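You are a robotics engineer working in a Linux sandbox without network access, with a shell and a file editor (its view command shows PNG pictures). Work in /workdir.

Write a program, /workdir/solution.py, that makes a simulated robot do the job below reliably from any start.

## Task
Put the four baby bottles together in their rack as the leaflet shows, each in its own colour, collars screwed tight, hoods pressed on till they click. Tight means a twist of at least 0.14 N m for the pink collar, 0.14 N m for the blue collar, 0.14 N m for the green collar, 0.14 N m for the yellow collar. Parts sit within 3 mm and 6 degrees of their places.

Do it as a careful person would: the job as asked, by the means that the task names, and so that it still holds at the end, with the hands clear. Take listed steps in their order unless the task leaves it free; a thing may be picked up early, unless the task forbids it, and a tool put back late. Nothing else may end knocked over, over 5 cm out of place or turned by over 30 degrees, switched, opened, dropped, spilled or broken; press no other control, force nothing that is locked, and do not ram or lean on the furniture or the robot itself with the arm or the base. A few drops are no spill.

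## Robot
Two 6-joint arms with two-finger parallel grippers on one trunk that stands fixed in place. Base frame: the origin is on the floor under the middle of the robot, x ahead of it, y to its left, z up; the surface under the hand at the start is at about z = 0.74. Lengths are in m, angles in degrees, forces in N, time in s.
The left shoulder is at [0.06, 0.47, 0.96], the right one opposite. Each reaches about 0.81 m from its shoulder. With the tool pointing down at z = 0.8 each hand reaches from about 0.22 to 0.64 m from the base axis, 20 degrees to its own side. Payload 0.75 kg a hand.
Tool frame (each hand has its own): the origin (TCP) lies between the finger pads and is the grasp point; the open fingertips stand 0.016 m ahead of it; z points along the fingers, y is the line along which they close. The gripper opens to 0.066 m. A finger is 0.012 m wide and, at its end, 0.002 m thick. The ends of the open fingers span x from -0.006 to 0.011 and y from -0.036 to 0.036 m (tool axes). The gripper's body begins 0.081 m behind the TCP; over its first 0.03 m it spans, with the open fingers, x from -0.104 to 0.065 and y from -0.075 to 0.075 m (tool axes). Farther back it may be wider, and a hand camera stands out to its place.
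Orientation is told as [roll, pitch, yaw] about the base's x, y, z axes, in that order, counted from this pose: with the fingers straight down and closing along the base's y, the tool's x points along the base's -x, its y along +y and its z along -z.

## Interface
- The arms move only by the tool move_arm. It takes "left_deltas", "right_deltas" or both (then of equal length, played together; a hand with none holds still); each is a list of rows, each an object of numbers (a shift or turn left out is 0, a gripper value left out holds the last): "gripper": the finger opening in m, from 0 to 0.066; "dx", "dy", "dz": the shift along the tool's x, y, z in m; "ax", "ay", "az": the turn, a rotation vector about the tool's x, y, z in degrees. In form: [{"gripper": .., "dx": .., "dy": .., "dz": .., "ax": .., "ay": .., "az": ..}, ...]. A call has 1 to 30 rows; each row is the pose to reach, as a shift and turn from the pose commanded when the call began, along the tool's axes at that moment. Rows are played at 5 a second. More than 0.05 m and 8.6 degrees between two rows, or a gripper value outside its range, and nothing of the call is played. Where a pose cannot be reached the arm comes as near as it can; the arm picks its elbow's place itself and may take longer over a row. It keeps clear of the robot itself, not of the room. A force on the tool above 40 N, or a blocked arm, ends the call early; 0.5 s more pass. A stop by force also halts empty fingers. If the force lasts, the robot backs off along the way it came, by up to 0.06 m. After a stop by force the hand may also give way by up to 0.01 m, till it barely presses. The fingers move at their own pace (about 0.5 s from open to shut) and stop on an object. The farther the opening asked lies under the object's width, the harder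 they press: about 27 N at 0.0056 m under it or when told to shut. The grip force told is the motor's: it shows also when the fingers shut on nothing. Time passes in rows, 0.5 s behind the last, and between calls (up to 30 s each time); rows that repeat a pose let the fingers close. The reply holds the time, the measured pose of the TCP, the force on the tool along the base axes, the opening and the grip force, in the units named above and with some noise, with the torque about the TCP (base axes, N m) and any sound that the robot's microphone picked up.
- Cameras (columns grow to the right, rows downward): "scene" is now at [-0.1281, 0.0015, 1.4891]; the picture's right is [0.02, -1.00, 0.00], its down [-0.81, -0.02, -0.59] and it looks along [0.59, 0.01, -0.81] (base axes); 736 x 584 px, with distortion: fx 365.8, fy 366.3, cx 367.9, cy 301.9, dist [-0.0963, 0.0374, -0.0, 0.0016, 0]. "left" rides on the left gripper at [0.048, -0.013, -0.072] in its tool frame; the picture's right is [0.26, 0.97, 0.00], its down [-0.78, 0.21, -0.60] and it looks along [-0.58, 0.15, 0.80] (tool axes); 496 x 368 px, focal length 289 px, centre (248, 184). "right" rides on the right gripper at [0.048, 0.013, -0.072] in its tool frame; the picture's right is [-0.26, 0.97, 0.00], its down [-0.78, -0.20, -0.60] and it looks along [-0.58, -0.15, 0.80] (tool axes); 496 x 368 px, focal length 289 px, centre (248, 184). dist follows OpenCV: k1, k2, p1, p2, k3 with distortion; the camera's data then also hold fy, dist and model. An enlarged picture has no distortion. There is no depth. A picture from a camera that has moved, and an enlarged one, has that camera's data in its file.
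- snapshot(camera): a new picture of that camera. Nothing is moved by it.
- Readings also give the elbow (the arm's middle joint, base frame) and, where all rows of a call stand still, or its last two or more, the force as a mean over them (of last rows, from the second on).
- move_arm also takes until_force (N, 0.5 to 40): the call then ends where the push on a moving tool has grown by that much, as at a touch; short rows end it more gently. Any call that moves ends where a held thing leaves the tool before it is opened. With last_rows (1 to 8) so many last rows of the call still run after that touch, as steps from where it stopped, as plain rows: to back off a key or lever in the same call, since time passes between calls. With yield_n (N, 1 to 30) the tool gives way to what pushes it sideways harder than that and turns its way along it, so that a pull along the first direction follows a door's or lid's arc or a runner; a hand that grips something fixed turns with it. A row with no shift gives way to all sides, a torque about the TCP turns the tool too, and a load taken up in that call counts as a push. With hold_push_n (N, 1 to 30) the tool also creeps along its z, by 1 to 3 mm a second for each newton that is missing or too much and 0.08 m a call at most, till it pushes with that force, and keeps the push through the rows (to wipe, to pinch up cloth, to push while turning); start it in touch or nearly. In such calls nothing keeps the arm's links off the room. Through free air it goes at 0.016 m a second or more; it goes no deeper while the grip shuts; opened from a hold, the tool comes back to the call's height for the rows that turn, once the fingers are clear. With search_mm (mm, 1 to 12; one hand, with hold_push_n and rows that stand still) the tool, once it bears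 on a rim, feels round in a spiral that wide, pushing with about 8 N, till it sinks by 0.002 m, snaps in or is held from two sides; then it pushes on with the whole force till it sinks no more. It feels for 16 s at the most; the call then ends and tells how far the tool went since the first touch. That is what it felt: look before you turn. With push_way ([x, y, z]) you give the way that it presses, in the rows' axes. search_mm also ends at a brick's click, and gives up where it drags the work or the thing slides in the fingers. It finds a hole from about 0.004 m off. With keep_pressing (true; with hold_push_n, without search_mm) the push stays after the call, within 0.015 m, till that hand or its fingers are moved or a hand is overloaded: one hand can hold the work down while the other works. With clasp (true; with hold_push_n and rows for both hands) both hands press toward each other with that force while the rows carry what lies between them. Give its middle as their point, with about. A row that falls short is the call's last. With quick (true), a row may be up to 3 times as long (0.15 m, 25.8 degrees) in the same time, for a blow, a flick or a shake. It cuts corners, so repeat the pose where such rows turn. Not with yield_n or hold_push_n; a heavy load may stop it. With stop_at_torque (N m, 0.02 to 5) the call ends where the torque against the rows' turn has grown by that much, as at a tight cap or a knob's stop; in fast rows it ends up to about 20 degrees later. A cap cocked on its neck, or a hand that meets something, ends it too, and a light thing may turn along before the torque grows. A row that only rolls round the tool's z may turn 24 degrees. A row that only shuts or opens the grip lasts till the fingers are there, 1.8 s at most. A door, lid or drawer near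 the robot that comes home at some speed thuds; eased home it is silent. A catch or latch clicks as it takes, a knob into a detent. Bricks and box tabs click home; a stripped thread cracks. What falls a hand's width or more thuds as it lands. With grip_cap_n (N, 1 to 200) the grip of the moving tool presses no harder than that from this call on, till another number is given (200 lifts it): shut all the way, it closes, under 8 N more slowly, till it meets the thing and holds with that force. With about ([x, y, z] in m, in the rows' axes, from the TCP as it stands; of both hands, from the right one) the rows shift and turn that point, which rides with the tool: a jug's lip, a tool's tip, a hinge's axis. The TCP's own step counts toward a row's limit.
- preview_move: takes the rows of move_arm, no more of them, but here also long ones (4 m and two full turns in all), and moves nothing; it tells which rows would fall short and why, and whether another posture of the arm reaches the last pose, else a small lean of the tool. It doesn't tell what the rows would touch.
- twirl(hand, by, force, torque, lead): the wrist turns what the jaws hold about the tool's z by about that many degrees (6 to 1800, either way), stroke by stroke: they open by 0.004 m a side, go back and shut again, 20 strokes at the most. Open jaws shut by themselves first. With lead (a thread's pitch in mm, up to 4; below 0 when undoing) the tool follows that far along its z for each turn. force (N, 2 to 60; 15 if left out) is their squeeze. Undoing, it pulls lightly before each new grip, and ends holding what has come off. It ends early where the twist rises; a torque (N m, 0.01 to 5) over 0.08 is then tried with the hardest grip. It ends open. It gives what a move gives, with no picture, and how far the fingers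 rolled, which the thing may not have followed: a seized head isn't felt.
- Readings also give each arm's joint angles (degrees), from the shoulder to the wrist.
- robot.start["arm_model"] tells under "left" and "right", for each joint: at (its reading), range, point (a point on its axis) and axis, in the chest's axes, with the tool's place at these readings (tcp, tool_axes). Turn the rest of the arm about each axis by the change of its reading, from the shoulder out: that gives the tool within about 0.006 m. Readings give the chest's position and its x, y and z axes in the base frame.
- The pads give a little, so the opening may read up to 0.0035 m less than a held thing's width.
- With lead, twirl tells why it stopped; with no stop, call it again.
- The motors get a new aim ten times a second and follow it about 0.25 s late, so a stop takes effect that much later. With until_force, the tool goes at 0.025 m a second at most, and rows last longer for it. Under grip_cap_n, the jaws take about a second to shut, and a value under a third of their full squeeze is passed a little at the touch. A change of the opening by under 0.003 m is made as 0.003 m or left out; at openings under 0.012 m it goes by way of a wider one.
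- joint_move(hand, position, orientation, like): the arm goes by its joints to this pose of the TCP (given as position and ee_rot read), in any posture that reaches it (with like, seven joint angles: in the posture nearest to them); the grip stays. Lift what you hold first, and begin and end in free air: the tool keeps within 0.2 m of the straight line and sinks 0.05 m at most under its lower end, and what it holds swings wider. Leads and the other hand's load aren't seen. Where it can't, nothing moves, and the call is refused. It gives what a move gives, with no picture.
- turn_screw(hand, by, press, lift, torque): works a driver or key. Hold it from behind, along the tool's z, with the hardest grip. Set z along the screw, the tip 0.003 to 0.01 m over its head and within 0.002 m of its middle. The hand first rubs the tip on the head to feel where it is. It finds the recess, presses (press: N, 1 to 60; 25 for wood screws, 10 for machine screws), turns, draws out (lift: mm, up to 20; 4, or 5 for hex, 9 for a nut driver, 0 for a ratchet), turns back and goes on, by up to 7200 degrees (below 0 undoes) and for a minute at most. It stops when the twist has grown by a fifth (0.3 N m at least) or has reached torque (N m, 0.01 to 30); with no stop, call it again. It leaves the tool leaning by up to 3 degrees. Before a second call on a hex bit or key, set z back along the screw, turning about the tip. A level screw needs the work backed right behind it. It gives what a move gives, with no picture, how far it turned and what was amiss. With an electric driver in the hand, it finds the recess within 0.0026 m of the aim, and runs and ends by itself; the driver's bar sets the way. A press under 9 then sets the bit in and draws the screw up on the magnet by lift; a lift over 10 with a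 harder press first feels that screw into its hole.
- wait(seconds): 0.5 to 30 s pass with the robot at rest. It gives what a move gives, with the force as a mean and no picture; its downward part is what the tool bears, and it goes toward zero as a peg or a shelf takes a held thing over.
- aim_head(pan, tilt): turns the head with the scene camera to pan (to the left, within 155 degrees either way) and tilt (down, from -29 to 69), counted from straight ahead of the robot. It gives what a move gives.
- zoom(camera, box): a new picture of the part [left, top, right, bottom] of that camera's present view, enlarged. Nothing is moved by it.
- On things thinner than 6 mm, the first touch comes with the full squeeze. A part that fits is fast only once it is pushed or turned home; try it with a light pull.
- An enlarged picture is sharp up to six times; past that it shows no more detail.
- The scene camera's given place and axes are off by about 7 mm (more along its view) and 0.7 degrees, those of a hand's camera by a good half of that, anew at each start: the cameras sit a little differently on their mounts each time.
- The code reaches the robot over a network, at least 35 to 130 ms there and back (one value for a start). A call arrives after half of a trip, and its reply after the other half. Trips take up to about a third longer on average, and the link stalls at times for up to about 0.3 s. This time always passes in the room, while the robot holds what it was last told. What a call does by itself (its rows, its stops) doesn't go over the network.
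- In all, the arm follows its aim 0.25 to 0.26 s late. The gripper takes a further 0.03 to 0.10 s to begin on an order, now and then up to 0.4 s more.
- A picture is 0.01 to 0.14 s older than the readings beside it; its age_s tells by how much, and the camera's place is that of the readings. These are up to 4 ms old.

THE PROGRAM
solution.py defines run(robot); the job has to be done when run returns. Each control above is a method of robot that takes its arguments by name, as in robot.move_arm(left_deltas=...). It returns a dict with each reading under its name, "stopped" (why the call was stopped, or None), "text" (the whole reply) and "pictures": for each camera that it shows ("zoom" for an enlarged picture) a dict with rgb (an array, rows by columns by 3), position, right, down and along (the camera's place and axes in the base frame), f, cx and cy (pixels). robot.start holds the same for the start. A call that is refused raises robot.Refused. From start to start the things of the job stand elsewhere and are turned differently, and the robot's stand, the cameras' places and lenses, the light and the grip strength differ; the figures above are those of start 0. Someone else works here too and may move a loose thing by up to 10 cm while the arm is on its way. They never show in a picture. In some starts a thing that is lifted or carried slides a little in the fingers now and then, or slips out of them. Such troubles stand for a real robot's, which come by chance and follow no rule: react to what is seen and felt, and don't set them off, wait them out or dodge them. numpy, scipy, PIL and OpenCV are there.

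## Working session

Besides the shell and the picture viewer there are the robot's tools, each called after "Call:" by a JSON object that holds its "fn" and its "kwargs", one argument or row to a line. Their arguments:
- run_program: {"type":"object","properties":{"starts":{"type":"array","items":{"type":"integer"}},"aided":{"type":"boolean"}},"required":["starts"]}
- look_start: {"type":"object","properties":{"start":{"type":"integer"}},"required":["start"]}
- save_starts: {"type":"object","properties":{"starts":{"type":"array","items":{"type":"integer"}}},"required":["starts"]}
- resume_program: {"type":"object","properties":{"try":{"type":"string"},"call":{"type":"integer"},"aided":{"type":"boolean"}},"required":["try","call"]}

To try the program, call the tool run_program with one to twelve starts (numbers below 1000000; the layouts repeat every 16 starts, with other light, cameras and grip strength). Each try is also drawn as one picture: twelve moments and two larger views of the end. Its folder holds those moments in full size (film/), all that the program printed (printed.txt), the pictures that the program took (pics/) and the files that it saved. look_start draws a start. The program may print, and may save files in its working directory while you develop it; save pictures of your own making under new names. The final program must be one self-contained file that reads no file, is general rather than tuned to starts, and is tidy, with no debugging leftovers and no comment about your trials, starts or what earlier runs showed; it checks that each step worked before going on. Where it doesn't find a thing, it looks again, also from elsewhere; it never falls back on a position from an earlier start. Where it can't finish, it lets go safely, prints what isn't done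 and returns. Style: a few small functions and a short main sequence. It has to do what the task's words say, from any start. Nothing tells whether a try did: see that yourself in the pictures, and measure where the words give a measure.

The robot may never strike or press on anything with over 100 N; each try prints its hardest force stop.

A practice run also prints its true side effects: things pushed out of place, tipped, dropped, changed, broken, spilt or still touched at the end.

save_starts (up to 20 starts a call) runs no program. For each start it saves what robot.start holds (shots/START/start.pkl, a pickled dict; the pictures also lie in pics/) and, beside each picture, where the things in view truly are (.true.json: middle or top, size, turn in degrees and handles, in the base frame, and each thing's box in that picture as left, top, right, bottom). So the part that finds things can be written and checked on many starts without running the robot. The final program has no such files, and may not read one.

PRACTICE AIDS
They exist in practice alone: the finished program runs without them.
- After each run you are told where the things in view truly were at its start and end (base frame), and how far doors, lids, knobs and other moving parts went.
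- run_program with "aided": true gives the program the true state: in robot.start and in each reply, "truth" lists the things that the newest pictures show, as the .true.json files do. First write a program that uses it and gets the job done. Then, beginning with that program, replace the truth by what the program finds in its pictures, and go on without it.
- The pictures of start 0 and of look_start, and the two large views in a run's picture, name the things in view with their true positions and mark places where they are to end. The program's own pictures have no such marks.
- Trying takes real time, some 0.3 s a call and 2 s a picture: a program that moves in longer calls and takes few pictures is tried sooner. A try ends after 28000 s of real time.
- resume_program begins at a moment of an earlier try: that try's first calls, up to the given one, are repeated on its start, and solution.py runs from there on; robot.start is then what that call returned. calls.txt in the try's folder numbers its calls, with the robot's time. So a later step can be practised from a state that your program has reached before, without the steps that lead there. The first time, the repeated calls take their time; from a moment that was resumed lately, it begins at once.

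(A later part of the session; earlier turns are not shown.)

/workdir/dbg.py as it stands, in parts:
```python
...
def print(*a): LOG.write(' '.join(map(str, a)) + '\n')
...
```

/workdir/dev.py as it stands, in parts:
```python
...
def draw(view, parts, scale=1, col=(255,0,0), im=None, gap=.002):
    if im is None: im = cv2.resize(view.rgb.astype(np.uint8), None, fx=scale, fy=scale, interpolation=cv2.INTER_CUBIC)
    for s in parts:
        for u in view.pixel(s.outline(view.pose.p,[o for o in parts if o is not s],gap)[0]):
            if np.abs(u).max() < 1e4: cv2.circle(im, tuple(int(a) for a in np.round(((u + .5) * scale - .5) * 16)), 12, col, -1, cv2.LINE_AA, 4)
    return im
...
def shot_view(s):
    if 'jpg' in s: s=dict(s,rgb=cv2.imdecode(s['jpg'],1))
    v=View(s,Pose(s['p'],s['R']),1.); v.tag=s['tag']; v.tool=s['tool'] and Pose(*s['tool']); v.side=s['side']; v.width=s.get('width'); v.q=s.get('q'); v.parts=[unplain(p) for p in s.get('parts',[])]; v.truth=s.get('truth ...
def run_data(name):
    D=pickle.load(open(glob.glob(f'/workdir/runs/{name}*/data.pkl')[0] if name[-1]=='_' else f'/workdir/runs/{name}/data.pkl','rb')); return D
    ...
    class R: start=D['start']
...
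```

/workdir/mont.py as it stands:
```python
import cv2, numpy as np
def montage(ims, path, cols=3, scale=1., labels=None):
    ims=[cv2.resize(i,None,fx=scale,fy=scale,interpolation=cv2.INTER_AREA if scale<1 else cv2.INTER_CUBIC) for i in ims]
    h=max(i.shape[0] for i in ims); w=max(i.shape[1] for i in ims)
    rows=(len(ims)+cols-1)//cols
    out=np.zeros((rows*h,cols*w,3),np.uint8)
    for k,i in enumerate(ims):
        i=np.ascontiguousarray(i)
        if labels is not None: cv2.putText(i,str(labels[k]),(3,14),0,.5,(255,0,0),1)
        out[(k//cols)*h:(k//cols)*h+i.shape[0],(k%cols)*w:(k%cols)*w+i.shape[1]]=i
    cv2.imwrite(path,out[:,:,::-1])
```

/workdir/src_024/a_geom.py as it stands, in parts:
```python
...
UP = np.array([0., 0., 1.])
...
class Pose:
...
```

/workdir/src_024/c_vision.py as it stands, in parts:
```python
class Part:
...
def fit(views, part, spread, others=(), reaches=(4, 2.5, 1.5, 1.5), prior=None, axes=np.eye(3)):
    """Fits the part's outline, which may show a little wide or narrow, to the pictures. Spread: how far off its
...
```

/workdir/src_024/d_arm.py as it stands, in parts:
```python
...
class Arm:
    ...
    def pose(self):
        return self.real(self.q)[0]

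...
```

View /workdir/runs/024_start19/film.png

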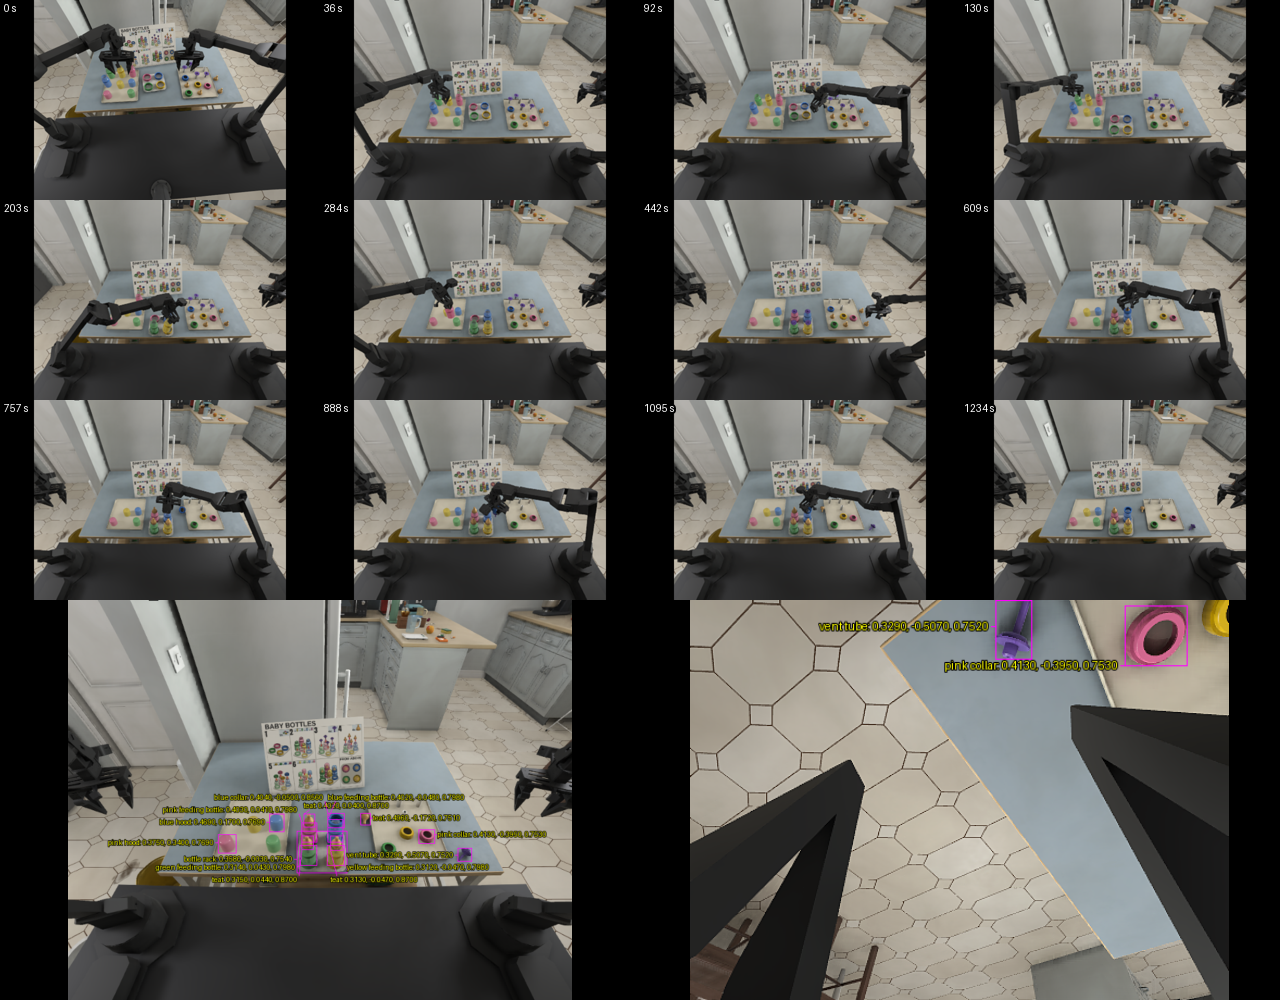

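```bash
cd /workdir && sed -n '70,110p;245,365p' runs/024_start19/log.txt | cut -c1-200
```

```text
== bottle t=177 call 132 cpu 22
180s c134 #41 examine yellow bottle (0 0.745 0.86 1.00) [-1.1 0.3 2.0] 
180s c134  plan yellow bottle left 1.2 15 0.0376 15 
183s c137 #42 last yellow bottle 0.93 [0.894 0.199 -0.564] 0.0517 
184s c138  at  [-0.036 -1.047 0.033] [0.4 -0.8 2.5] 
187s c140  shut  0.0372 [0.189 -1.134 -0.077] 
188s c142 #43 hold yellow bottle 0.87 [-0.109 1.022 -0.121] 0.86 [0.376 1.272 -0.459] [0.670 0.081 0.000] 0.0372 
193s c144 #44 hold yellow bottle 0.48 [-0.237 0.188 -0.854] 0.71 [10.1 -0.4 2.0] [-0.3 -9.5 0.0] 0.0372 
193s c144  refine  rrbr [0.373 -0.547 -0.404 -0.089 -0.029 0.088 -0.067] 
193s c144 #45 locate yellow ring 0.79 [-0.392 -0.348 -0.586] 
199s c149  above  [0.8 0.2 28.3] 
200s c151 #46 down yellow bottle [1.1 -2.9 17.2] [0.1 3.3 6.3] 
205s c156  above  [3.4 -0.2 22.5] 
206s c158 #47 down yellow bottle [2.9 -4.2 16.4] [-1.7 1.3 6.0] 
208s c161  above  [0.9 3.1 21.3] 
210s c163 #48 down yellow bottle [2.0 -3.2 16.9] [2.9 -8.0 11.5] 
214s c168  above  [-1.4 2.1 23.1] 
216s c170 #49 down yellow bottle [1.5 -1.9 16.9] [3.2 -6.2 11.2] 
220s c175  above  [-3.3 1.3 18.7] 
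221s c177 #50 down yellow bottle [0.6 -4.3 16.8] [6.4 -7.7 12.3] 
225s c182  above  [-5.0 -2.4 22.1] 
227s c184 #51 down yellow bottle [1.0 -4.8 16.3] [1.4 -2.9 8.4] 
231s c189  above  [0.4 -0.8 18.4] 
234s c193 #52 down yellow bottle [5.1 -9.1 14.3] [2.8 -2.7 15.9] 
Trouble: the yellow bottle does not go down.
242s c199  refine  rbrrbr [-0.352 -0.028 0.073 -0.063 -0.000 -0.000 -0.000] 
242s c199 #55 survey  17 of 17 2 
== bottle t=242 call 199 cpu 25
249s c201 #56 hold yellow bottle 0.6 [-2.3 -0.7 0.3] 0.84 [-18.2 0.7 0.9] [0.5 15.5 -0.0] 0.0372 
249s c201  refine  rrbr [0.181 -0.625 -0.207 0.036 -0.092 -0.005 -0.057] 
249s c201 #57 locate yellow ring 0.9 [0.103 -0.584 -0.465] 
255s c206  above  [-0.0 0.4 25.2] 
257s c208 #58 down yellow bottle [4.4 -6.5 23.3] [0.6 0.0 11.7] 
259s c210  above  [3.0 0.6 27.8] 
262s c214 #59 down yellow bottle [3.0 -1.6 3.5] [-1.0 -1.6 12.6] 
267s c219 #60 seat yellow bottle 0.83 0.93 [0.660 1.265 -1.170] 0 
267s c219  refine  brbrbr [-0.1 1.4 -0.2 -0.1 0.1 0.1 0.1] 
== bottle t=267 call 219 cpu 26
270s c221 #61 examine pink bottle (0 0.744 0.78 1.00) [-0.420 0.920 0.542] 
270s c221  plan pink bottle left 1.6 15 0.0376 15 
272s c224 #62 last pink bottle 0.91 [0.484 -0.134 -0.456] 0.052 
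588s c495 #134 last blue collar 0.98 [0.147 -0.259 -0.062] 0.066 
590s c496  at  [0.687 -0.375 -0.648] [1.0 1.3 2.5] 
592s c498  shut  0.0522 [1.1 0.3 -1.4] 
594s c500 #135 hold blue collar 1 [-0.205 -0.221 0.871] 1 [-0.400 -0.181 1.091] [0.230 0.480 -0.000] 0.0522 
598s c502 #136 hold blue collar 0.95 [-0.111 -0.074 0.073] 0.96 [-0.288 -0.035 0.264] [0.157 0.508 -0.000] 0.0522 
598s c502  refine  trt [0.992 0.467 -0.271 -0.592 0.568 -0.420 -0.041] 
598s c502 #137 locate teat 0.92 [0.554 0.972 0.040] 
601s c505  above  [-0.5 -0.6 55.5] 
606s c509 #138 down blue collar [1.0 1.4 2.7] [2.5 1.0 12.7] 
610s c514 #139 seat blue collar 0.94 1.04 [-0.6 -0.5 2.0] 1.2 
610s c514  refine  rcr [-0.115 -0.728 0.045 0.952 -0.087 0.170 0.065] 
== collar t=610 call 514 cpu 52
613s c516  refine  rrcrt [-0.061 -0.422 0.007 -0.162 0.167 0.101 -0.013] 
613s c516 #140 locate blue collar 0.88 [-0.499 0.322 0.745] 
615s c517  strokes blue collar right 0 240 
622s c521  ledge  0.5 [-0.9 -0.8 2.9] 0.049 [-4.4 -4.3 0.6] 
627s c525  ledge  2.4 [0.7 0.6 5.9] 0.0476 [-3.2 -2.7 -0.4] 
635s c529  ledge  5.4 [0.1 -0.1 10.4] 0.033 [2.1 1.4 4.2] 
645s c535  ledge  5.4 [1.0 0.4 11.1] 0.0325 [0.5 2.6 4.9] 
651s c539  ledge  5.4 [0.9 -1.4 8.2] 0.0347 [-1.0 -2.3 -1.2] 
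660s c543  ledge  3.2 [0.5 -1.2 8.6] 0.033 [2.4 1.6 0.5] 
664s c547  ledge  3.2 [1.3 0.6 6.7] 0.0474 [4.9 6.6 2.3] 
665s c548  slid  [1.016 0.239 1.002] 0.0481 [6.1 4.5 18.5] 
670s c550  turn  0 12 [1.6 -0.3 1.0] 0.03 [0.249 -0.010 -0.030] [-2.3 -5.9 15.3] 0.0474 12 
673s c551  turn  8 12 [0.8 -1.6 1.6] 0.15 [0.090 -0.118 -0.145] [-5.5 -9.4 16.0] 0.0474 12 
675s c552  turn  16 12 [-0.2 -0.9 2.2] 0.17 [0.101 0.354 -0.167] [-1.1 -2.3 21.6] 0.0474 12 
678s c553  turn  24 12 [-2.9 -1.9 2.9] 0.03 [-0.139 -0.069 -0.029] [-6.3 -7.2 1.5] 0.0474 12 
680s c554  turn  32 12 [-1.8 -0.3 2.9] 0.07 [0.024 -0.040 -0.069] [3.3 4.8 9.8] 0.0473 12 
682s c555  turn  40 12 [-2.2 0.6 3.4] 0.08 [0.076 0.040 -0.085] [5.5 7.5 9.7] 0.0473 12 
685s c559 #141 stroke blue collar 240 6.2 0 
696s c564  ledge  0.7 [-1.0 -1.4 1.4] 0.0519 [3.8 4.7 0.9] 
703s c569  ledge  0.9 [0.0 0.2 4.7] 0.0488 [1.4 2.7 0.3] 
707s c573  ledge  4.2 [0.3 0.4 8.6] 0.0437 [3.7 3.7 3.7] 
709s c574  slid  [0.8 -0.0 8.2] 0.0442 [3.5 3.9 27.5] 
   ! move_arm [] stopped in row 1 (right hand): the force on the tool passed its limit at 40 N (the readings are from after the stop); the commanded pose is now the measured one
   ? stops so far: 1, the hardest at 40 N
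   ? stopped in row 1 (right hand): the force on the tool passed its limit at 40 N (the readings are from after the stop); the commanded pose is now the measured one
712s c576  turn  0 12 [1.7 1.6 15.7] 0.06 [-0.121 0.052 -0.064] [-2.5 -3.1 0.0] 0.0321 12 
715s c580 #142 stroke blue collar 280 18.1 0 
727s c588  ledge  3.5 [-0.2 0.2 7.4] 0.0134 [0.600 0.900 -0.500] 
734s c592  ledge  2.4 [-0.2 0.4 7.1] 0.0134 [-5.1 -5.1 -0.4] 
742s c597  ledge  2.1 [1.2 0.9 5.8] 0.0134 [-4.0 -6.4 -0.4] 
749s c601  ledge  0.8 [0.2 -0.1 3.3] 0.0134 [-4.6 -4.9 -0.1] 
757s c605  ledge  -1.7 [0.010 -1.196 -0.754] 0.0134 [-5.2 -5.5 0.8] 
766s c611  ledge  -5.8 [0.523 0.811 -0.861] 0.0134 [-2.0 -2.7 -0.1] 
772s c615  ledge  -5.9 [-0.1 0.2 -3.4] 0.036 [-1.6 -1.2 0.4] 
Trouble: the fingers do not find the collar's step.
782s c623  refine  rtrtrrt [-0.841 0.661 -0.081 -0.316 -0.001 0.004 0.000] 
782s c623 #145 survey  7 of 7 5 
== collar t=782 call 623 cpu 54
788s c625  refine  rrrt [0.831 -0.309 -0.087 0.158 0.052 0.196 -0.029] 
788s c625 #146 locate blue collar 0.04 [1.3 3.2 0.0] 
789s c627 #147 seat blue collar 0.05 0.34 [-2.7 -7.4 -4.7] 11.6 
792s c629 #148 seat blue collar 0.1 0.2 [1.5 1.2 -0.2] 0.6 
Trouble: the blue collar does not sit where it sat.
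799s c636  refine  rtrtrrt [-0.805 0.310 -0.103 -0.179 -0.001 0.004 0.000] 
799s c636 #151 survey  8 of 8 5 
== collar t=799 call 636 cpu 57
806s c638 #152 examine blue collar (0 0.750 0.45 0.48) [-4.0 5.4 7.2] 
806s c638  plan blue collar right 0.6 10 0.0528 10 
810s c642 #153 last blue collar 0.46 [0.3 -0.3 1.8] 0.066 
815s c647  at  [0.363 0.432 -1.008] [0.7 0.4 -3.5] 
817s c649  shut  0.05 [2.3 1.5 0.5] 
819s c651 #154 hold blue collar 0.37 [-1.8 -1.3 3.2] 0.42 [-1.1 -1.2 6.1] [-0.0 -16.5 0.0] 0.0498 
822s c653 #155 hold blue collar 0.34 [-0.7 -0.3 1.8] 0.51 [-0.8 -0.9 3.7] [0.2 -15.3 0.0] 0.0498 
822s c653  refine  rt [1.285 0.091 -0.510 -0.267 0.304 -0.396 -0.022] 
822s c653 #156 locate teat 0 [0.000 0.000 0.000] 
830s c658  above  [-0.3 -0.0 55.8] 
   ! move_arm [] stopped in row 10 (right hand): the held thing left the tool; the commanded pose is now the measured one
835s c662 #157 down blue collar [1.6 2.5 14.1] [0.8 2.3 18.4] 
   ! move_arm [] stopped in row 3 (right hand): the held thing left the tool; the commanded pose is now the measured one
840s c667  above  [3.6 1.2 22.2] 
841s c669 #158 down blue collar [4.6 2.4 19.4] [0.3 3.3 11.4] 
845s c673  above  [1.3 2.1 25.0] 
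846s c675 #159 down blue collar [2.7 5.1 19.6] [-0.2 -0.2 12.9] 
850s c680  above  [-1.5 2.3 23.0] 
852s c682 #160 down blue collar [-0.6 5.4 19.4] [2.9 4.4 14.9] 
856s c687  above  [-3.3 -0.4 23.2] 
857s c689 #161 down blue collar [-1.5 3.5 19.6] [1.7 4.3 13.3] 
862s c694  above  [-2.0 -2.7 23.2] 
865s c698 #162 down blue collar [1.0 0.8 13.5] [1.8 6.3 27.6] 
870s c703  above  [1.1 -1.8 18.8] 
873s c707 #163 down blue collar [2.2 0.7 13.9] [-5.6 -2.1 21.9] 
Trouble: the blue collar does not go down.
881s c713  refine  rtrtrrt [-1.223 -0.046 -0.057 0.289 -0.000 0.004 0.000] 
881s c713 #166 survey  7 of 7 5 
== collar t=881 call 713 cpu 62
888s c715 #167 hold blue collar 0.11 [2.3 -0.3 0.5] 0.13 [0.9 -0.9 12.5] [-0.0 7.9 -0.0] 0.0287 
888s c715  refine  r [0.184 -0.444 0.007 -0.073 -0.061 -0.027 -0.020] 
888s c715 #168 locate teat 0 [0.000 0.000 0.000] 
Trouble: the rack is not where it was.
888s c716 #169 hold blue collar 0.12 [0.223 -0.271 -0.091] 0.15 [-1.6 -2.0 13.2] [-0.3 6.4 -0.0] 0.0287 
   ! move_arm [] stopped in row 7 (right hand): the force on the tool passed its limit at 40 N (the readings are from after the stop); the commanded pose is now the measured one
897s c718  set down blue collar [0.380 -0.481 0.795] 3 
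903s c725  refine  rtrtrrt [-0.128 0.448 -0.078 0.099 -0.001 0.004 0.000] 
903s c725 #172 survey  8 of 8 5 
== collar t=903 call 725 cpu 64
908s c727 #173 examine blue collar (0 0.744 0.71 0.76) [-2.5 2.9 1.4] 
908s c727  plan blue collar right 0.6 10 0.0528 10 
912s c731 #174 last blue collar 0.72 [0.514 -0.230 0.474] 0.066 
916s c735  at  [0.267 1.096 -0.664] [1.9 0.7 2.9] 
918s c737  shut  0.0507 [-0.1 1.2 -1.9] 
920s c739 #175 hold blue collar 0.67 [0.8 -0.5 -1.9] 0.59 [-1.097 0.112 -0.021] [0.1 9.5 0.0] 0.0507 
924s c741 #176 hold blue collar 0.56 [-0.0 -0.3 -2.8] 0.7 [-1.7 0.8 -1.7] [0.3 11.7 -0.0] 0.0507 
924s c741  refine  trt [0.938 0.109 -0.486 -0.465 -0.004 0.074 -0.054] 
924s c741 #177 locate teat 0 [0.000 0.000 0.000] 
930s c746  above  [0.6 -0.5 53.4] 
934s c750 #178 down blue collar [1.9 2.6 9.1] [2.4 3.5 17.8] 
938s c754  above  [2.7 -0.7 13.8] 
941s c758 #179 down blue collar [5.5 3.1 8.2] [-3.7 -3.6 16.9] 
945s c763  above  [2.2 3.5 12.8] 
948s c767 #180 down blue collar [2.9 4.2 5.7] [1.0 0.7 15.7] 
950s c769  above  [-1.7 2.4 10.1] 
952s c773 #181 down blue collar [-0.1 4.8 5.4] [-0.2 1.4 17.1] 
956s c777  above  [-2.5 0.6 10.4] 
959s c781 #182 down blue collar [-2.1 1.4 3.3] [1.5 0.6 15.1] 
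964s c786 #183 seat blue collar 0.81 0.92 [-2.4 -0.3 10.5] 9.5 
967s c788 #184 seat blue collar 0.73 0.83 [-1.9 -0.2 9.7] 4.1 
Trouble: the collar does not sit on the blue stack.
974s c795  refine  rtrtrrt [-0.929 -0.053 -0.051 0.477 -0.000 0.004 0.000] 
974s c795 #187 survey  8 of 7 5 
```

```bash
cd /workdir && cat show.py; grep -n "seat teat\|down teat\|seat vent" runs/024_start19/log.txt | cut -c1-160; python3 show.py 024_start19 137,138,139,140,141,142 3 620 0.06
```

```text
"""show.py RUN 3,5-8,tag cols width [crop]: montage of noted views with outlines -> v/a.png"""
from dev import *
D=run_data(sys.argv[1]); ids=[]
for p in sys.argv[2].split(','):
    if p[0].isdigit(): a=p.split('-'); ids+=range(int(a[0]),int(a[-1])+1)
    else: ids+=[i for i,s in enumerate(D['shots']) if s['tag']==p]
w=int(sys.argv[4]) if len(sys.argv)>4 else 400; ims=[]
for i in ids:
    v=shot_view(D['shots'][i])
    if len(sys.argv)>5 and len(v.parts)==1:
        c=v.pixel(v.parts[0].middle); h=int(v.scale(v.parts[0].middle)*float(sys.argv[5])/2); s=w/(2*h)
        im=draw(v,v.parts,s); M=np.float32([[1,0,w/2-c[0]*s],[0,1,w*3/8-c[1]*s]]); ims.append(cv2.warpAffine(im,M,(w,w*3//4)))
    else: ims.append(cv2.resize(draw(v,v.parts,w/v.size[0],gap=.003),(w,w*3//4)))
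montage(ims,'v/a.png',int(sys.argv[3]) if len(sys.argv)>3 else 4,labels=[f'{i} {D["shots"][i]["tag"]}' for i in ids])
136:331s c275 #77 seat vent 0.92 1.02 [0.392 -0.174 -0.054] 1.4 
150:364s c303 #84 seat vent 1 1.1 [0.118 0.217 -0.379] 1 
164:398s c333 #91 seat vent 0.97 1.07 [-1.123 -0.026 -0.628] 0.2 
178:431s c362 #98 seat vent 0.98 1.08 [1.3 0.6 -0.5] 1.9 
194:467s c392 #107 down teat [-0.0 -0.1 -2.1] [-0.1 2.8 5.6] 
195:472s c397 #108 seat teat 0.89 0.99 [-0.327 -0.479 -0.020] 0.6 
208:502s c420 #114 down teat [-0.1 -0.3 -1.4] [3.4 5.5 11.2] 
209:506s c425 #115 seat teat 0.94 1.04 [0.069 0.285 0.558] 0.5 
222:534s c450 #121 down teat [-0.8 -0.7 -1.4] [-2.5 -3.0 6.6] 
223:539s c455 #122 seat teat 0.91 1.01 [-1.4 0.6 0.6] 0.5 
236:569s c480 #128 down teat [-0.2 0.3 -1.9] [-1.9 -3.2 8.1] 
237:574s c485 #129 seat teat 0.9 1 [-1.7 -2.0 0.4] 0.5 
```

View /workdir/v/a.png

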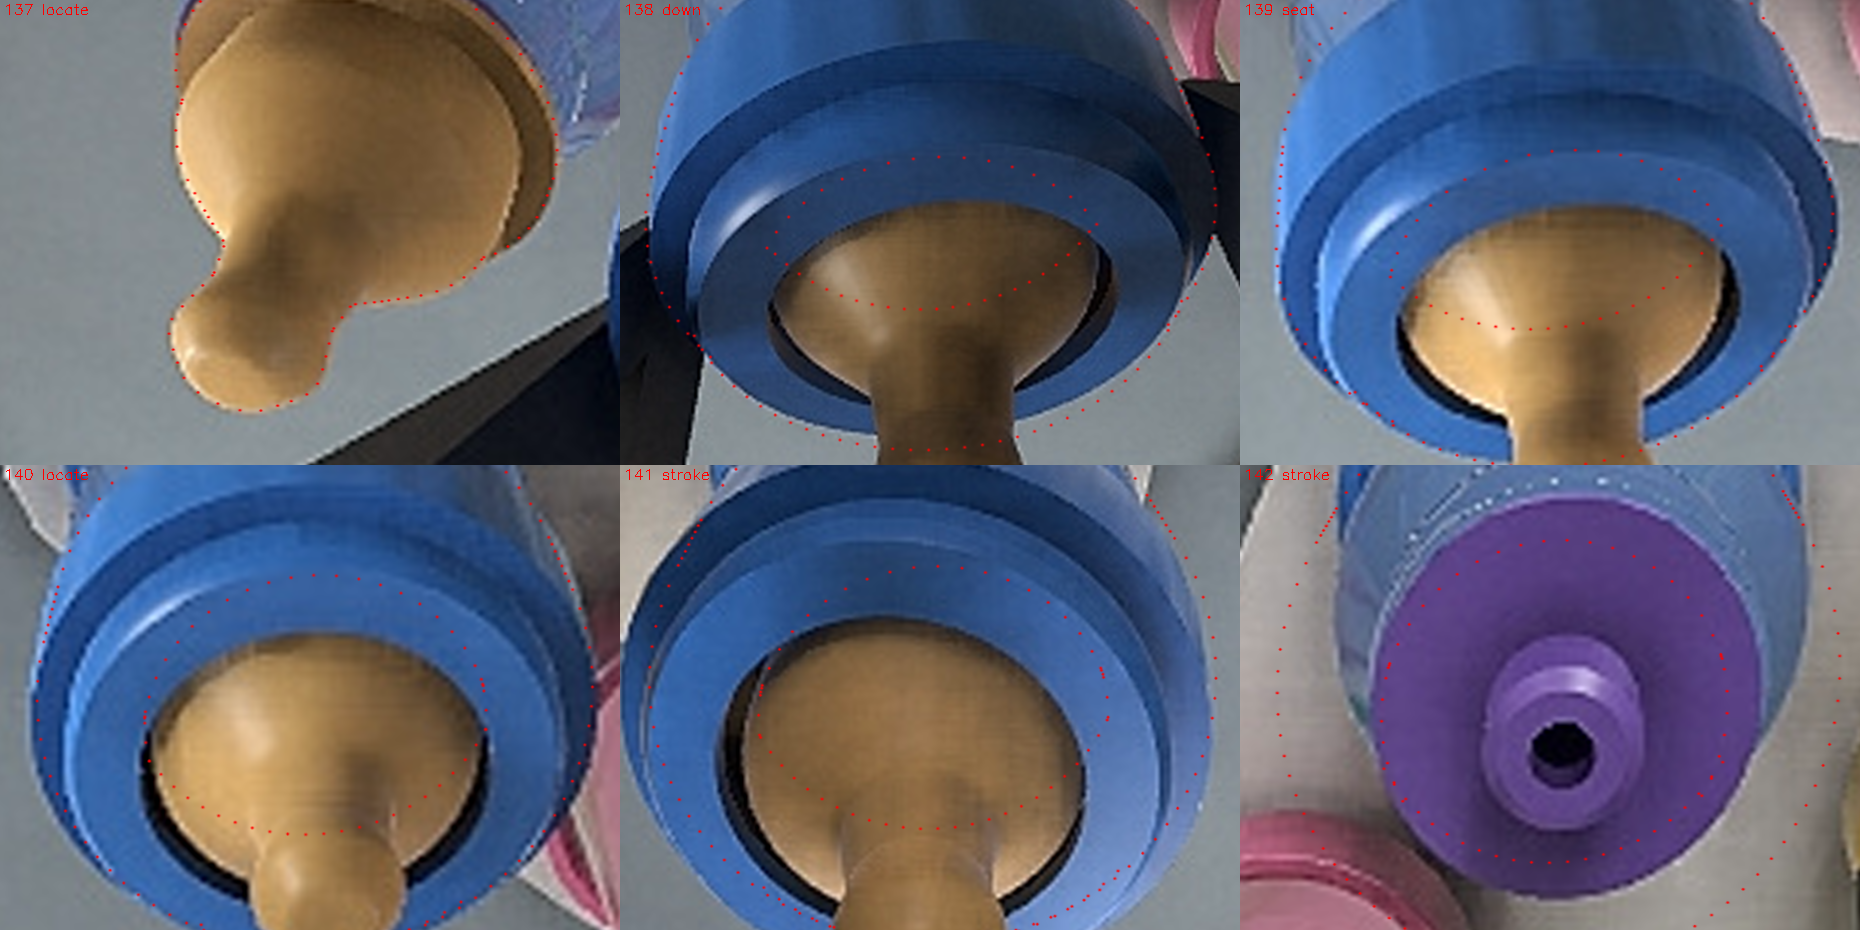

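```bash
cd /workdir && for f in runs/024_*/log.txt runs/021_*/log.txt; do echo $f; awk '/down .* collar/ {d=$0; sub(/.*down /,"",d)} /seat .* collar/ {s=$0; sub(/.*collar /,"",s); print "  ", d, " || ", s} /strokes/ {n=0; t=$0; sub(/.*strokes /,"",t); print "      ",t} /ledge|slid/ {if(n<1){l=$0; sub(/^[0-9]+s c[0-9]+ +/,"",l); print "          ", l}} /slid/ {n++}' $f | cut -c1-170 | head -42; done
```

```text
runs/024_start19/log.txt
   blue collar [1.0 1.4 2.7] [2.5 1.0 12.7]   ||  0.94 1.04 [-0.6 -0.5 2.0] 1.2 
       blue collar right 0 240 
           ledge  0.5 [-0.9 -0.8 2.9] 0.049 [-4.4 -4.3 0.6] 
           ledge  2.4 [0.7 0.6 5.9] 0.0476 [-3.2 -2.7 -0.4] 
           ledge  5.4 [0.1 -0.1 10.4] 0.033 [2.1 1.4 4.2] 
           ledge  5.4 [1.0 0.4 11.1] 0.0325 [0.5 2.6 4.9] 
           ledge  5.4 [0.9 -1.4 8.2] 0.0347 [-1.0 -2.3 -1.2] 
           ledge  3.2 [0.5 -1.2 8.6] 0.033 [2.4 1.6 0.5] 
           ledge  3.2 [1.3 0.6 6.7] 0.0474 [4.9 6.6 2.3] 
           slid  [1.016 0.239 1.002] 0.0481 [6.1 4.5 18.5] 
   blue collar [1.0 1.4 2.7] [2.5 1.0 12.7]   ||  0.05 0.34 [-2.7 -7.4 -4.7] 11.6 
   blue collar [1.0 1.4 2.7] [2.5 1.0 12.7]   ||  0.1 0.2 [1.5 1.2 -0.2] 0.6 
   blue collar [-2.1 1.4 3.3] [1.5 0.6 15.1]   ||  0.81 0.92 [-2.4 -0.3 10.5] 9.5 
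   blue collar [-2.1 1.4 3.3] [1.5 0.6 15.1]   ||  0.73 0.83 [-1.9 -0.2 9.7] 4.1 
   blue collar [3.5 1.4 3.6] [1.0 1.2 11.7]   ||  0.72 0.87 [5.4 2.8 10.8] 9 
   blue collar [3.5 1.4 3.6] [1.0 1.2 11.7]   ||  0.68 0.78 [5.8 2.9 9.2] 0.3 
   blue collar [4.1 0.9 0.8] [3.5 5.3 12.7]   ||  0.84 0.94 [3.3 1.0 7.9] 1.5 
   blue collar [4.1 0.9 0.8] [3.5 5.3 12.7]   ||  0.76 0.86 [2.9 0.7 8.8] 0.7 
   blue collar [2.0 1.0 3.9] [2.2 -0.2 11.0]   ||  0.81 0.91 [2.1 2.3 8.1] 0.5 
   blue collar [2.0 1.0 3.9] [2.2 -0.2 11.0]   ||  0.77 0.87 [1.3 1.6 9.7] 0.6 
   blue collar [1.0 0.8 3.9] [-0.2 1.6 12.7]   ||  0.85 0.95 [0.5 0.9 7.6] 1 
   blue collar [1.0 0.8 3.9] [-0.2 1.6 12.7]   ||  0.85 0.95 [-0.2 0.3 9.3] 0.7 
   blue collar [2.8 -1.0 3.7] [-1.1 0.2 13.0]   ||  0.84 0.94 [1.8 -1.4 8.3] 1.2 
   blue collar [2.8 -1.0 3.7] [-1.1 0.2 13.0]   ||  0.77 0.87 [1.4 -2.0 9.9] 1.1 
runs/024_start20/log.txt
   yellow collar [0.575 0.533 0.359] [-0.4 -0.2 11.6]   ||  0.98 1.08 [-0.205 -0.669 0.937] 0.6 
       yellow collar right 0 240 
           ledge  0.5 [0.9 -0.8 2.6] 0.0453 [0.5 1.7 0.3] 
           slid  [1.5 -0.3 1.3] 0.0456 [0.7 -1.8 22.7] 
   blue collar [0.854 0.998 0.719] [2.7 4.6 14.0]   ||  0.99 1.09 [-0.481 0.685 0.329] 0.3 
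       blue collar right 0 240 
           ledge  0.5 [1.5 -0.0 4.8] 0.0446 [-2.6 -2.9 -0.2] 
           slid  [1.213 -0.602 0.934] 0.045 [5.4 6.3 21.4] 
   pink collar [0.5 0.6 1.7] [0.9 3.7 7.5]   ||  0.91 1.01 [0.185 0.100 -0.047] 0.6 
       pink collar left 0 240 
           ledge  0.5 [-0.170 -0.112 0.746] 0.0453 [4.3 -5.6 0.0] 
           slid  [0.754 -0.039 0.324] 0.0456 [0.3 0.5 19.0] 
   green collar [-0.075 0.053 1.117] [-1.3 -2.2 6.7]   ||  0.88 0.98 [0.647 0.536 0.538] 1.2 
       green collar left 0 240 
           ledge  0.5 [-1.3 -1.0 4.4] 0.045 [-0.5 2.1 0.1] 
           slid  [1.2 -1.3 3.2] 0.0453 [1.9 -3.1 19.2] 
runs/024_start22/log.txt
   yellow collar [-0.2 0.8 1.5] [0.6 1.1 12.3]   ||  1 1.1 [-2.0 -1.3 1.3] 0.9 
       yellow collar right 0 240 
           ledge  0.5 [-0.4 1.5 3.4] 0.0454 [-2.5 -3.7 -0.4] 
           slid  [0.5 -0.1 2.1] 0.0456 [1.1 2.5 22.9] 
   green collar [1.6 1.0 0.4] [0.7 0.6 12.8]   ||  0.96 1.06 [0.2 1.4 -0.1] 1.2 
       green collar left 0 240 
           ledge  0.5 [0.1 1.4 3.0] 0.0454 [1.1 -2.3 -0.6] 
           slid  [0.3 1.8 0.6] 0.0455 [0.4 1.2 18.6] 
   blue collar [-0.006 -0.154 0.993] [-3.0 -5.1 5.2]   ||  0.94 1.04 [0.870 0.197 -0.145] 0.6 
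       blue collar right 0 240 
           ledge  0.5 [-0.7 -1.4 3.6] 0.0449 [0.3 1.7 0.1] 
           slid  [-1.4 -0.4 1.0] 0.0451 [1.7 4.5 22.0] 
   pink collar [0.1 0.8 1.7] [1.3 1.9 11.2]   ||  0.97 1.07 [-0.304 -0.481 -0.288] 0.5 
       pink collar left 0 240 
           ledge  0.5 [1.4 -1.4 6.4] 0.0272 [2.9 -3.5 0.2] 
           ledge  0.5 [1.2 -1.0 5.7] 0.0421 [0.5 -1.1 4.0] 
           slid  [0.126 -0.493 0.047] 0.0441 [6.4 -5.2 19.8] 
runs/024_start46/log.txt
   green collar [-1.7 -1.3 -5.4] [-4.4 -4.1 4.5]   ||  0.87 0.97 [-4.3 -5.1 2.1] 2.3 
   green collar [-1.7 -1.3 -5.4] [-4.4 -4.1 4.5]   ||  0.58 0.68 [-4.5 -5.6 2.8] 3.4 
   green collar [2.6 1.1 1.8] [-4.8 -4.3 10.4]   ||  0.92 1.02 [0.2 0.1 2.8] 0.9 
       green collar right 5 120 
           ledge  0.5 [-0.5 1.3 8.3] 0.0343 [7.5 8.9 4.7] 
           ledge  0.5 [-0.0 -0.1 2.9] 0.0415 [5.3 5.8 -0.1] 
           slid  [-0.2 -0.2 2.6] 0.0415 [-4.0 -3.5 14.2] 
   pink collar [-0.1 0.4 1.7] [-0.9 -0.7 6.8]   ||  0.97 1.07 [-0.7 -0.3 1.5] 0.9 
       pink collar right 0 240 
           ledge  0.5 [-0.9 -0.4 4.5] 0.0445 [-3.4 -4.4 -0.2] 
           slid  [-0.3 -0.7 1.4] 0.0445 [0.1 0.8 22.1] 
   blue collar [0.859 0.780 0.280] [2.8 5.8 13.6]   ||  0.85 0.95 [0.084 1.010 -0.435] 0.8 
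       blue collar left 0 240 
           ledge  0.5 [-0.7 0.1 2.8] 0.0452 [-1.000 -0.500 1.200] 
           slid  [0.202 0.367 0.478] 0.0452 [3.9 -6.0 19.8] 
   yellow collar [0.718 0.504 0.665] [-1.0 -1.8 9.7]   ||  0.98 1.08 [1.149 1.132 0.024] 0.8 
       yellow collar left 5 160 
           ledge  0.5 [0.2 -0.3 3.8] 0.0449 [7.5 -7.4 2.2] 
           slid  [-0.464 -0.803 0.467] 0.0452 [-0.1 3.5 18.7] 
runs/021_start17/log.txt
   green collar [0.235 0.404 -0.225] [-1.9 -2.6 6.4]   ||  0.85 0.95 [0.768 0.604 0.567] 0.5 
       green collar left 0 240 
           ledge  [-0.1 0.9 2.5] 0.0452 [3.5 -3.5 0.4] 
           slid  [-0.128 -0.083 1.084] 0.0455 [-0.1 1.1 22.1] 
   yellow collar [-0.783 -0.347 0.394] [-5.6 -5.4 6.1]   ||  0.95 1.05 [-1.4 -1.8 0.5] 0.9 
       yellow collar right 0 240 
           ledge  [-0.376 -0.991 -0.158] 0.052 [1.6 1.4 2.1] 
           ledge  [-0.6 -0.6 4.3] 0.0447 [5.1 6.9 1.0] 
           slid  [-0.1 -0.8 1.7] 0.0447 [0.2 -0.2 21.3] 
       yellow collar right 0 240 
           ledge  [-0.784 -0.095 0.622] 0.0507 [1.7 0.7 3.1] 
           ledge  [2.0 2.1 7.8] 0.0354 [1.1 0.3 -3.5] 
           ledge  [-0.387 -0.290 0.224] 0.0507 [1.6 2.6 3.7] 
           ledge  [-0.0 -0.1 8.9] 0.0286 [-0.400 -0.200 -1.000] 
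       yellow collar right 0 240 
           ledge  [-1.4 -0.2 1.8] 0.0439 [0.6 0.2 1.7] 
           slid  [-0.681 0.238 0.681] 0.0439 [2.2 4.2 22.6] 
   blue collar [0.5 0.7 3.3] [-4.9 -6.1 10.0]  | T d=[-2.2 0.5 1.3] tilt 8  ||  0.86 0.98 [0.1 0.7 3.3] 11.7  | T d=[-0.472 0.570 0.303] tilt 13
   blue collar [0.5 0.7 3.3] [-4.9 -6.1 10.0]  | T d=[-2.2 0.5 1.3] tilt 8  ||  0.86 0.96 [-0.2 0.2 2.4] 4.6  | T d=[-0.852 0.094 -0.526] tilt 13
       blue collar right 5 160 
           ledge  [0.6 1.9 7.3] 0.0382 [0.6 0.9 3.6] 
           ledge  [0.444 0.535 -0.590] 0.0502 [-6.6 -5.6 2.2] 
           ledge  [-1.257 -0.990 -0.782] 0.0499 [-7.5 -7.7 1.4] 
           ledge  [0.1 -0.5 5.2] 0.0481 [-0.400 -0.100 -0.200] 
           slid  [-0.8 -1.5 -0.8] 0.0491 [5.6 3.8 20.8] 
       blue collar right 5 180 
           ledge  [2.9 3.4 10.0] 0.0343 [0.0 1.2 -1.8] 
           ledge  [-2.5 -2.4 -7.0] 0.052 [-1.7 -1.6 0.1] 
           ledge  [1.1 1.8 6.2] 0.0439 [3.8 3.5 -0.2] 
           slid  [-0.2 -1.9 3.1] 0.0442 [0.1 -0.3 24.3] 
       blue collar right 5 160 
           ledge  [-0.7 -0.1 3.0] 0.051 [8.4 8.2 -0.1] 
           ledge  [-0.7 1.4 6.7] 0.0439 [1.2 2.1 1.8] 
           slid  [-0.3 0.8 3.6] 0.0439 [5.3 6.1 24.3] 
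   pink collar [0.501 0.180 -0.337] [0.6 1.9 8.2]  | T d=[-0.652 0.269 -0.127] tilt 0  ||  0.92 1.02 [0.481 -0.044 0.438] 0.1  | T d=[-0.623 0.060 0.648] tilt 0
       pink collar left 0 240 
           ledge  [0.6 -2.3 6.8] 0.0299 [3.4 -4.4 3.2] 
           ledge  [0.1 1.5 1.7] 0.0445 [1.7 -0.1 0.0] 
           slid  [0.113 0.904 0.475] 0.0445 [3.0 -2.4 18.3] 
runs/021_start21/log.txt
   yellow collar [-0.636 0.509 -0.826] [0.9 1.7 6.0]   ||  0.95 1.05 [-0.537 0.104 0.581] 0.8 
       yellow collar right 0 240 
           ledge  [0.5 -0.8 2.8] 0.0453 [5.9 8.4 0.3] 
           slid  [0.2 -0.6 2.0] 0.0454 [6.0 6.2 21.4] 
   blue collar [-0.373 0.107 1.286] [-2.5 -0.2 8.4]  | T d=[0.8 -3.1 1.4] tilt 0  ||  0.91 1.01 [0.731 1.081 -0.028] 0.5  | T d=[0.9 -2.1 0.1] tilt 0
       blue collar right 15 80 
           ledge  [-1.7 1.5 4.6] 0.0453 [-6.7 -4.8 -0.2] 
           slid  [-0.863 0.273 0.534] 0.0454 [9.4 7.8 19.3] 
   green collar [0.159 -0.532 0.327] [2.4 2.6 9.6]   ||  0.91 1.01 [0.254 -0.828 0.020] 0.3 
       green collar left 0 240 
           ledge  [0.7 1.2 4.0] 0.0437 [7.2 -9.0 -0.5] 
           slid  [0.448 0.875 0.163] 0.0439 [4.4 -4.1 16.8] 
   pink collar [0.114 0.915 0.088] [-1.0 0.0 7.2]  | T d=[1.4 -1.1 0.1] tilt 1  ||  0.9 1 [1.6 1.1 0.4] 0.7  | T d=[1.0 -1.9 0.4] tilt 0
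       pink collar left 15 80 
           ledge  [-1.4 1.3 0.9] 0.0475 [0.100 -0.200 -0.700] 
           slid  [-1.289 0.722 -0.380] 0.0475 [2.7 -5.6 18.7] 
runs/021_start25/log.txt
   yellow collar [1.3 1.1 1.8] [2.0 1.8 10.4]   ||  0.91 1.01 [0.0 -3.1 2.1] 3.4 
       yellow collar right 0 240 
           ledge  [1.1 -1.3 2.1] 0.0483 [0.4 0.2 1.3] 
           slid  [-0.7 0.1 -1.6] 0.0483 [2.3 1.0 14.5] 
   green collar [0.4 0.5 1.4] [1.1 0.9 9.3]   ||  0.94 1.04 [-0.506 -1.040 0.682] 1.6 
       green collar left 0 240 
           ledge  [-0.2 -0.3 2.1] 0.0493 [0.9 -0.5 3.9] 
           ledge  [0.9 -0.2 5.9] 0.0476 [-0.400 0.500 0.500] 
           slid  [-2.4 -1.0 0.4] 0.0479 [1.5 -3.9 16.0] 
   blue collar [-0.126 -0.056 -0.038] [-4.1 -4.3 4.9]  | T d=[0.837 -0.109 0.108] tilt 1  ||  0.97 1.07 [-0.338 0.021 -0.321] 0.3  | T d=[-0.342 -1.024 -0.175] tilt 0
       blue collar right 0 240 
           ledge  [-1.292 0.029 0.672] 0.0444 [2.3 2.6 2.3] 
           slid  [-0.797 -0.036 0.275] 0.0444 [3.0 5.7 23.8] 
   pink collar [-0.547 0.128 0.343] [1.4 1.8 7.9]  | T d=[0.596 -0.196 0.407] tilt 0  ||  0.96 1.06 [-1.4 -0.8 -1.0] 0.2  | T d=[0.743 -1.054 -0.909] tilt 0
       pink collar left 0 240 
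           ledge  [-0.1 0.8 1.8] 0.0451 [1.8 -3.3 0.6] 
           slid  [0.727 0.189 0.941] 0.0451 [6.2 -6.9 21.6] 
runs/021_start27/log.txt
   yellow collar [0.6 0.7 3.5] [-1.1 -2.3 10.8]   ||  0.86 0.96 [-0.274 0.906 0.670] 0.3 
       yellow collar right 0 240 
           ledge  [0.5 0.1 2.7] 0.045 [-4.3 -6.6 -0.2] 
           slid  [0.940 -0.337 0.818] 0.045 [1.4 2.3 20.7] 
   green collar [0.257 -0.528 -0.029] [1.6 2.8 8.9]   ||  0.99 1.09 [0.516 0.849 -0.050] 0.7 
       green collar left 0 240 
           ledge  [0.9 -0.4 2.2] 0.0452 [-7.0 7.9 0.3] 
           slid  [0.470 -1.173 -0.039] 0.0452 [2.2 -1.4 18.2] 
   blue collar [-0.477 -0.065 -0.002] [1.9 2.9 10.4]  | T d=[-2.2 -4.0 -0.1] tilt 1  ||  0.9 1 [-0.464 0.983 0.096] 0.8  | T d=[-2.2 -2.9 -0.0] tilt 0
       blue collar right 20 80 
           ledge  [-2.5 -0.9 -2.8] 0.0522 [0.8 0.9 1.3] 
           ledge  [-0.5 -0.9 1.5] 0.045 [-9.7 -8.8 0.0] 
           slid  [-0.571 -0.640 0.692] 0.0452 [7.5 5.5 18.7] 
   pink collar [-0.112 0.435 -0.164] [2.1 2.1 6.8]  | T d=[0.2 -2.8 -0.3] tilt 0  ||  0.93 1.03 [0.652 0.388 -0.146] 0.9  | T d=[-1.0 -2.8 -0.3] tilt 0
       pink collar left 15 100 
           ledge  [-0.1 -0.4 3.9] 0.0441 [1.2 -2.5 -0.5] 
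           slid  [-1.8 -0.6 0.2] 0.0441 [3.6 -6.1 18.1] 
```

```bash
cd /workdir && cat > t40.py <<'E'
from dev import *
D=run_data(sys.argv[1]); ims=[]
for i in map(int,sys.argv[2].split(',')):
    v=shot_view(D['shots'][i]); p=v.parts[0]
    st=[c for c in sorted(D['states'])]
    teat=Part('teat','teat',Pose(p.pose.p*[1,1,0]+UP*.849))
    bottle=Part('bottle',p.colour,Pose(p.pose.p*[1,1,0]+UP*.749))
    f,share,cov=fit([v],p,[3,3,3,8,8],[teat,bottle],(4,3,2.5,1.5,1.5))
    print(i,v.tag,round(share,2),f.pose.p*1000,round(f.pose.lean,1),f.pose.axis*57.3, 'tool y',v.tool.R[:,1])
    ims.append(draw(v,[],1.8))
montage(ims,'v/a.png',2)
E
python3 t40.py 024_start19 138,139,140,141
```

```text
138 down 0.86 [402.92 -43.12 843.75] 6.4 [ 5.37  3.5  56.94] tool y [-0.5   0.86  0.  ]
139 seat 0.99 [401.01 -45.11 844.64] 10.5 [ 8.63  5.92 56.34] tool y [-0.5   0.86  0.  ]
140 locate 0.85 [401.35 -45.21 845.61] 6.0 [ 4.37  4.07 56.99] tool y [-0.78  0.63  0.  ]
141 stroke 0.95 [402.21 -44.35 844.79] 7.9 [-7.25 -3.04 56.76] tool y [0.93 0.38 0.01]
```

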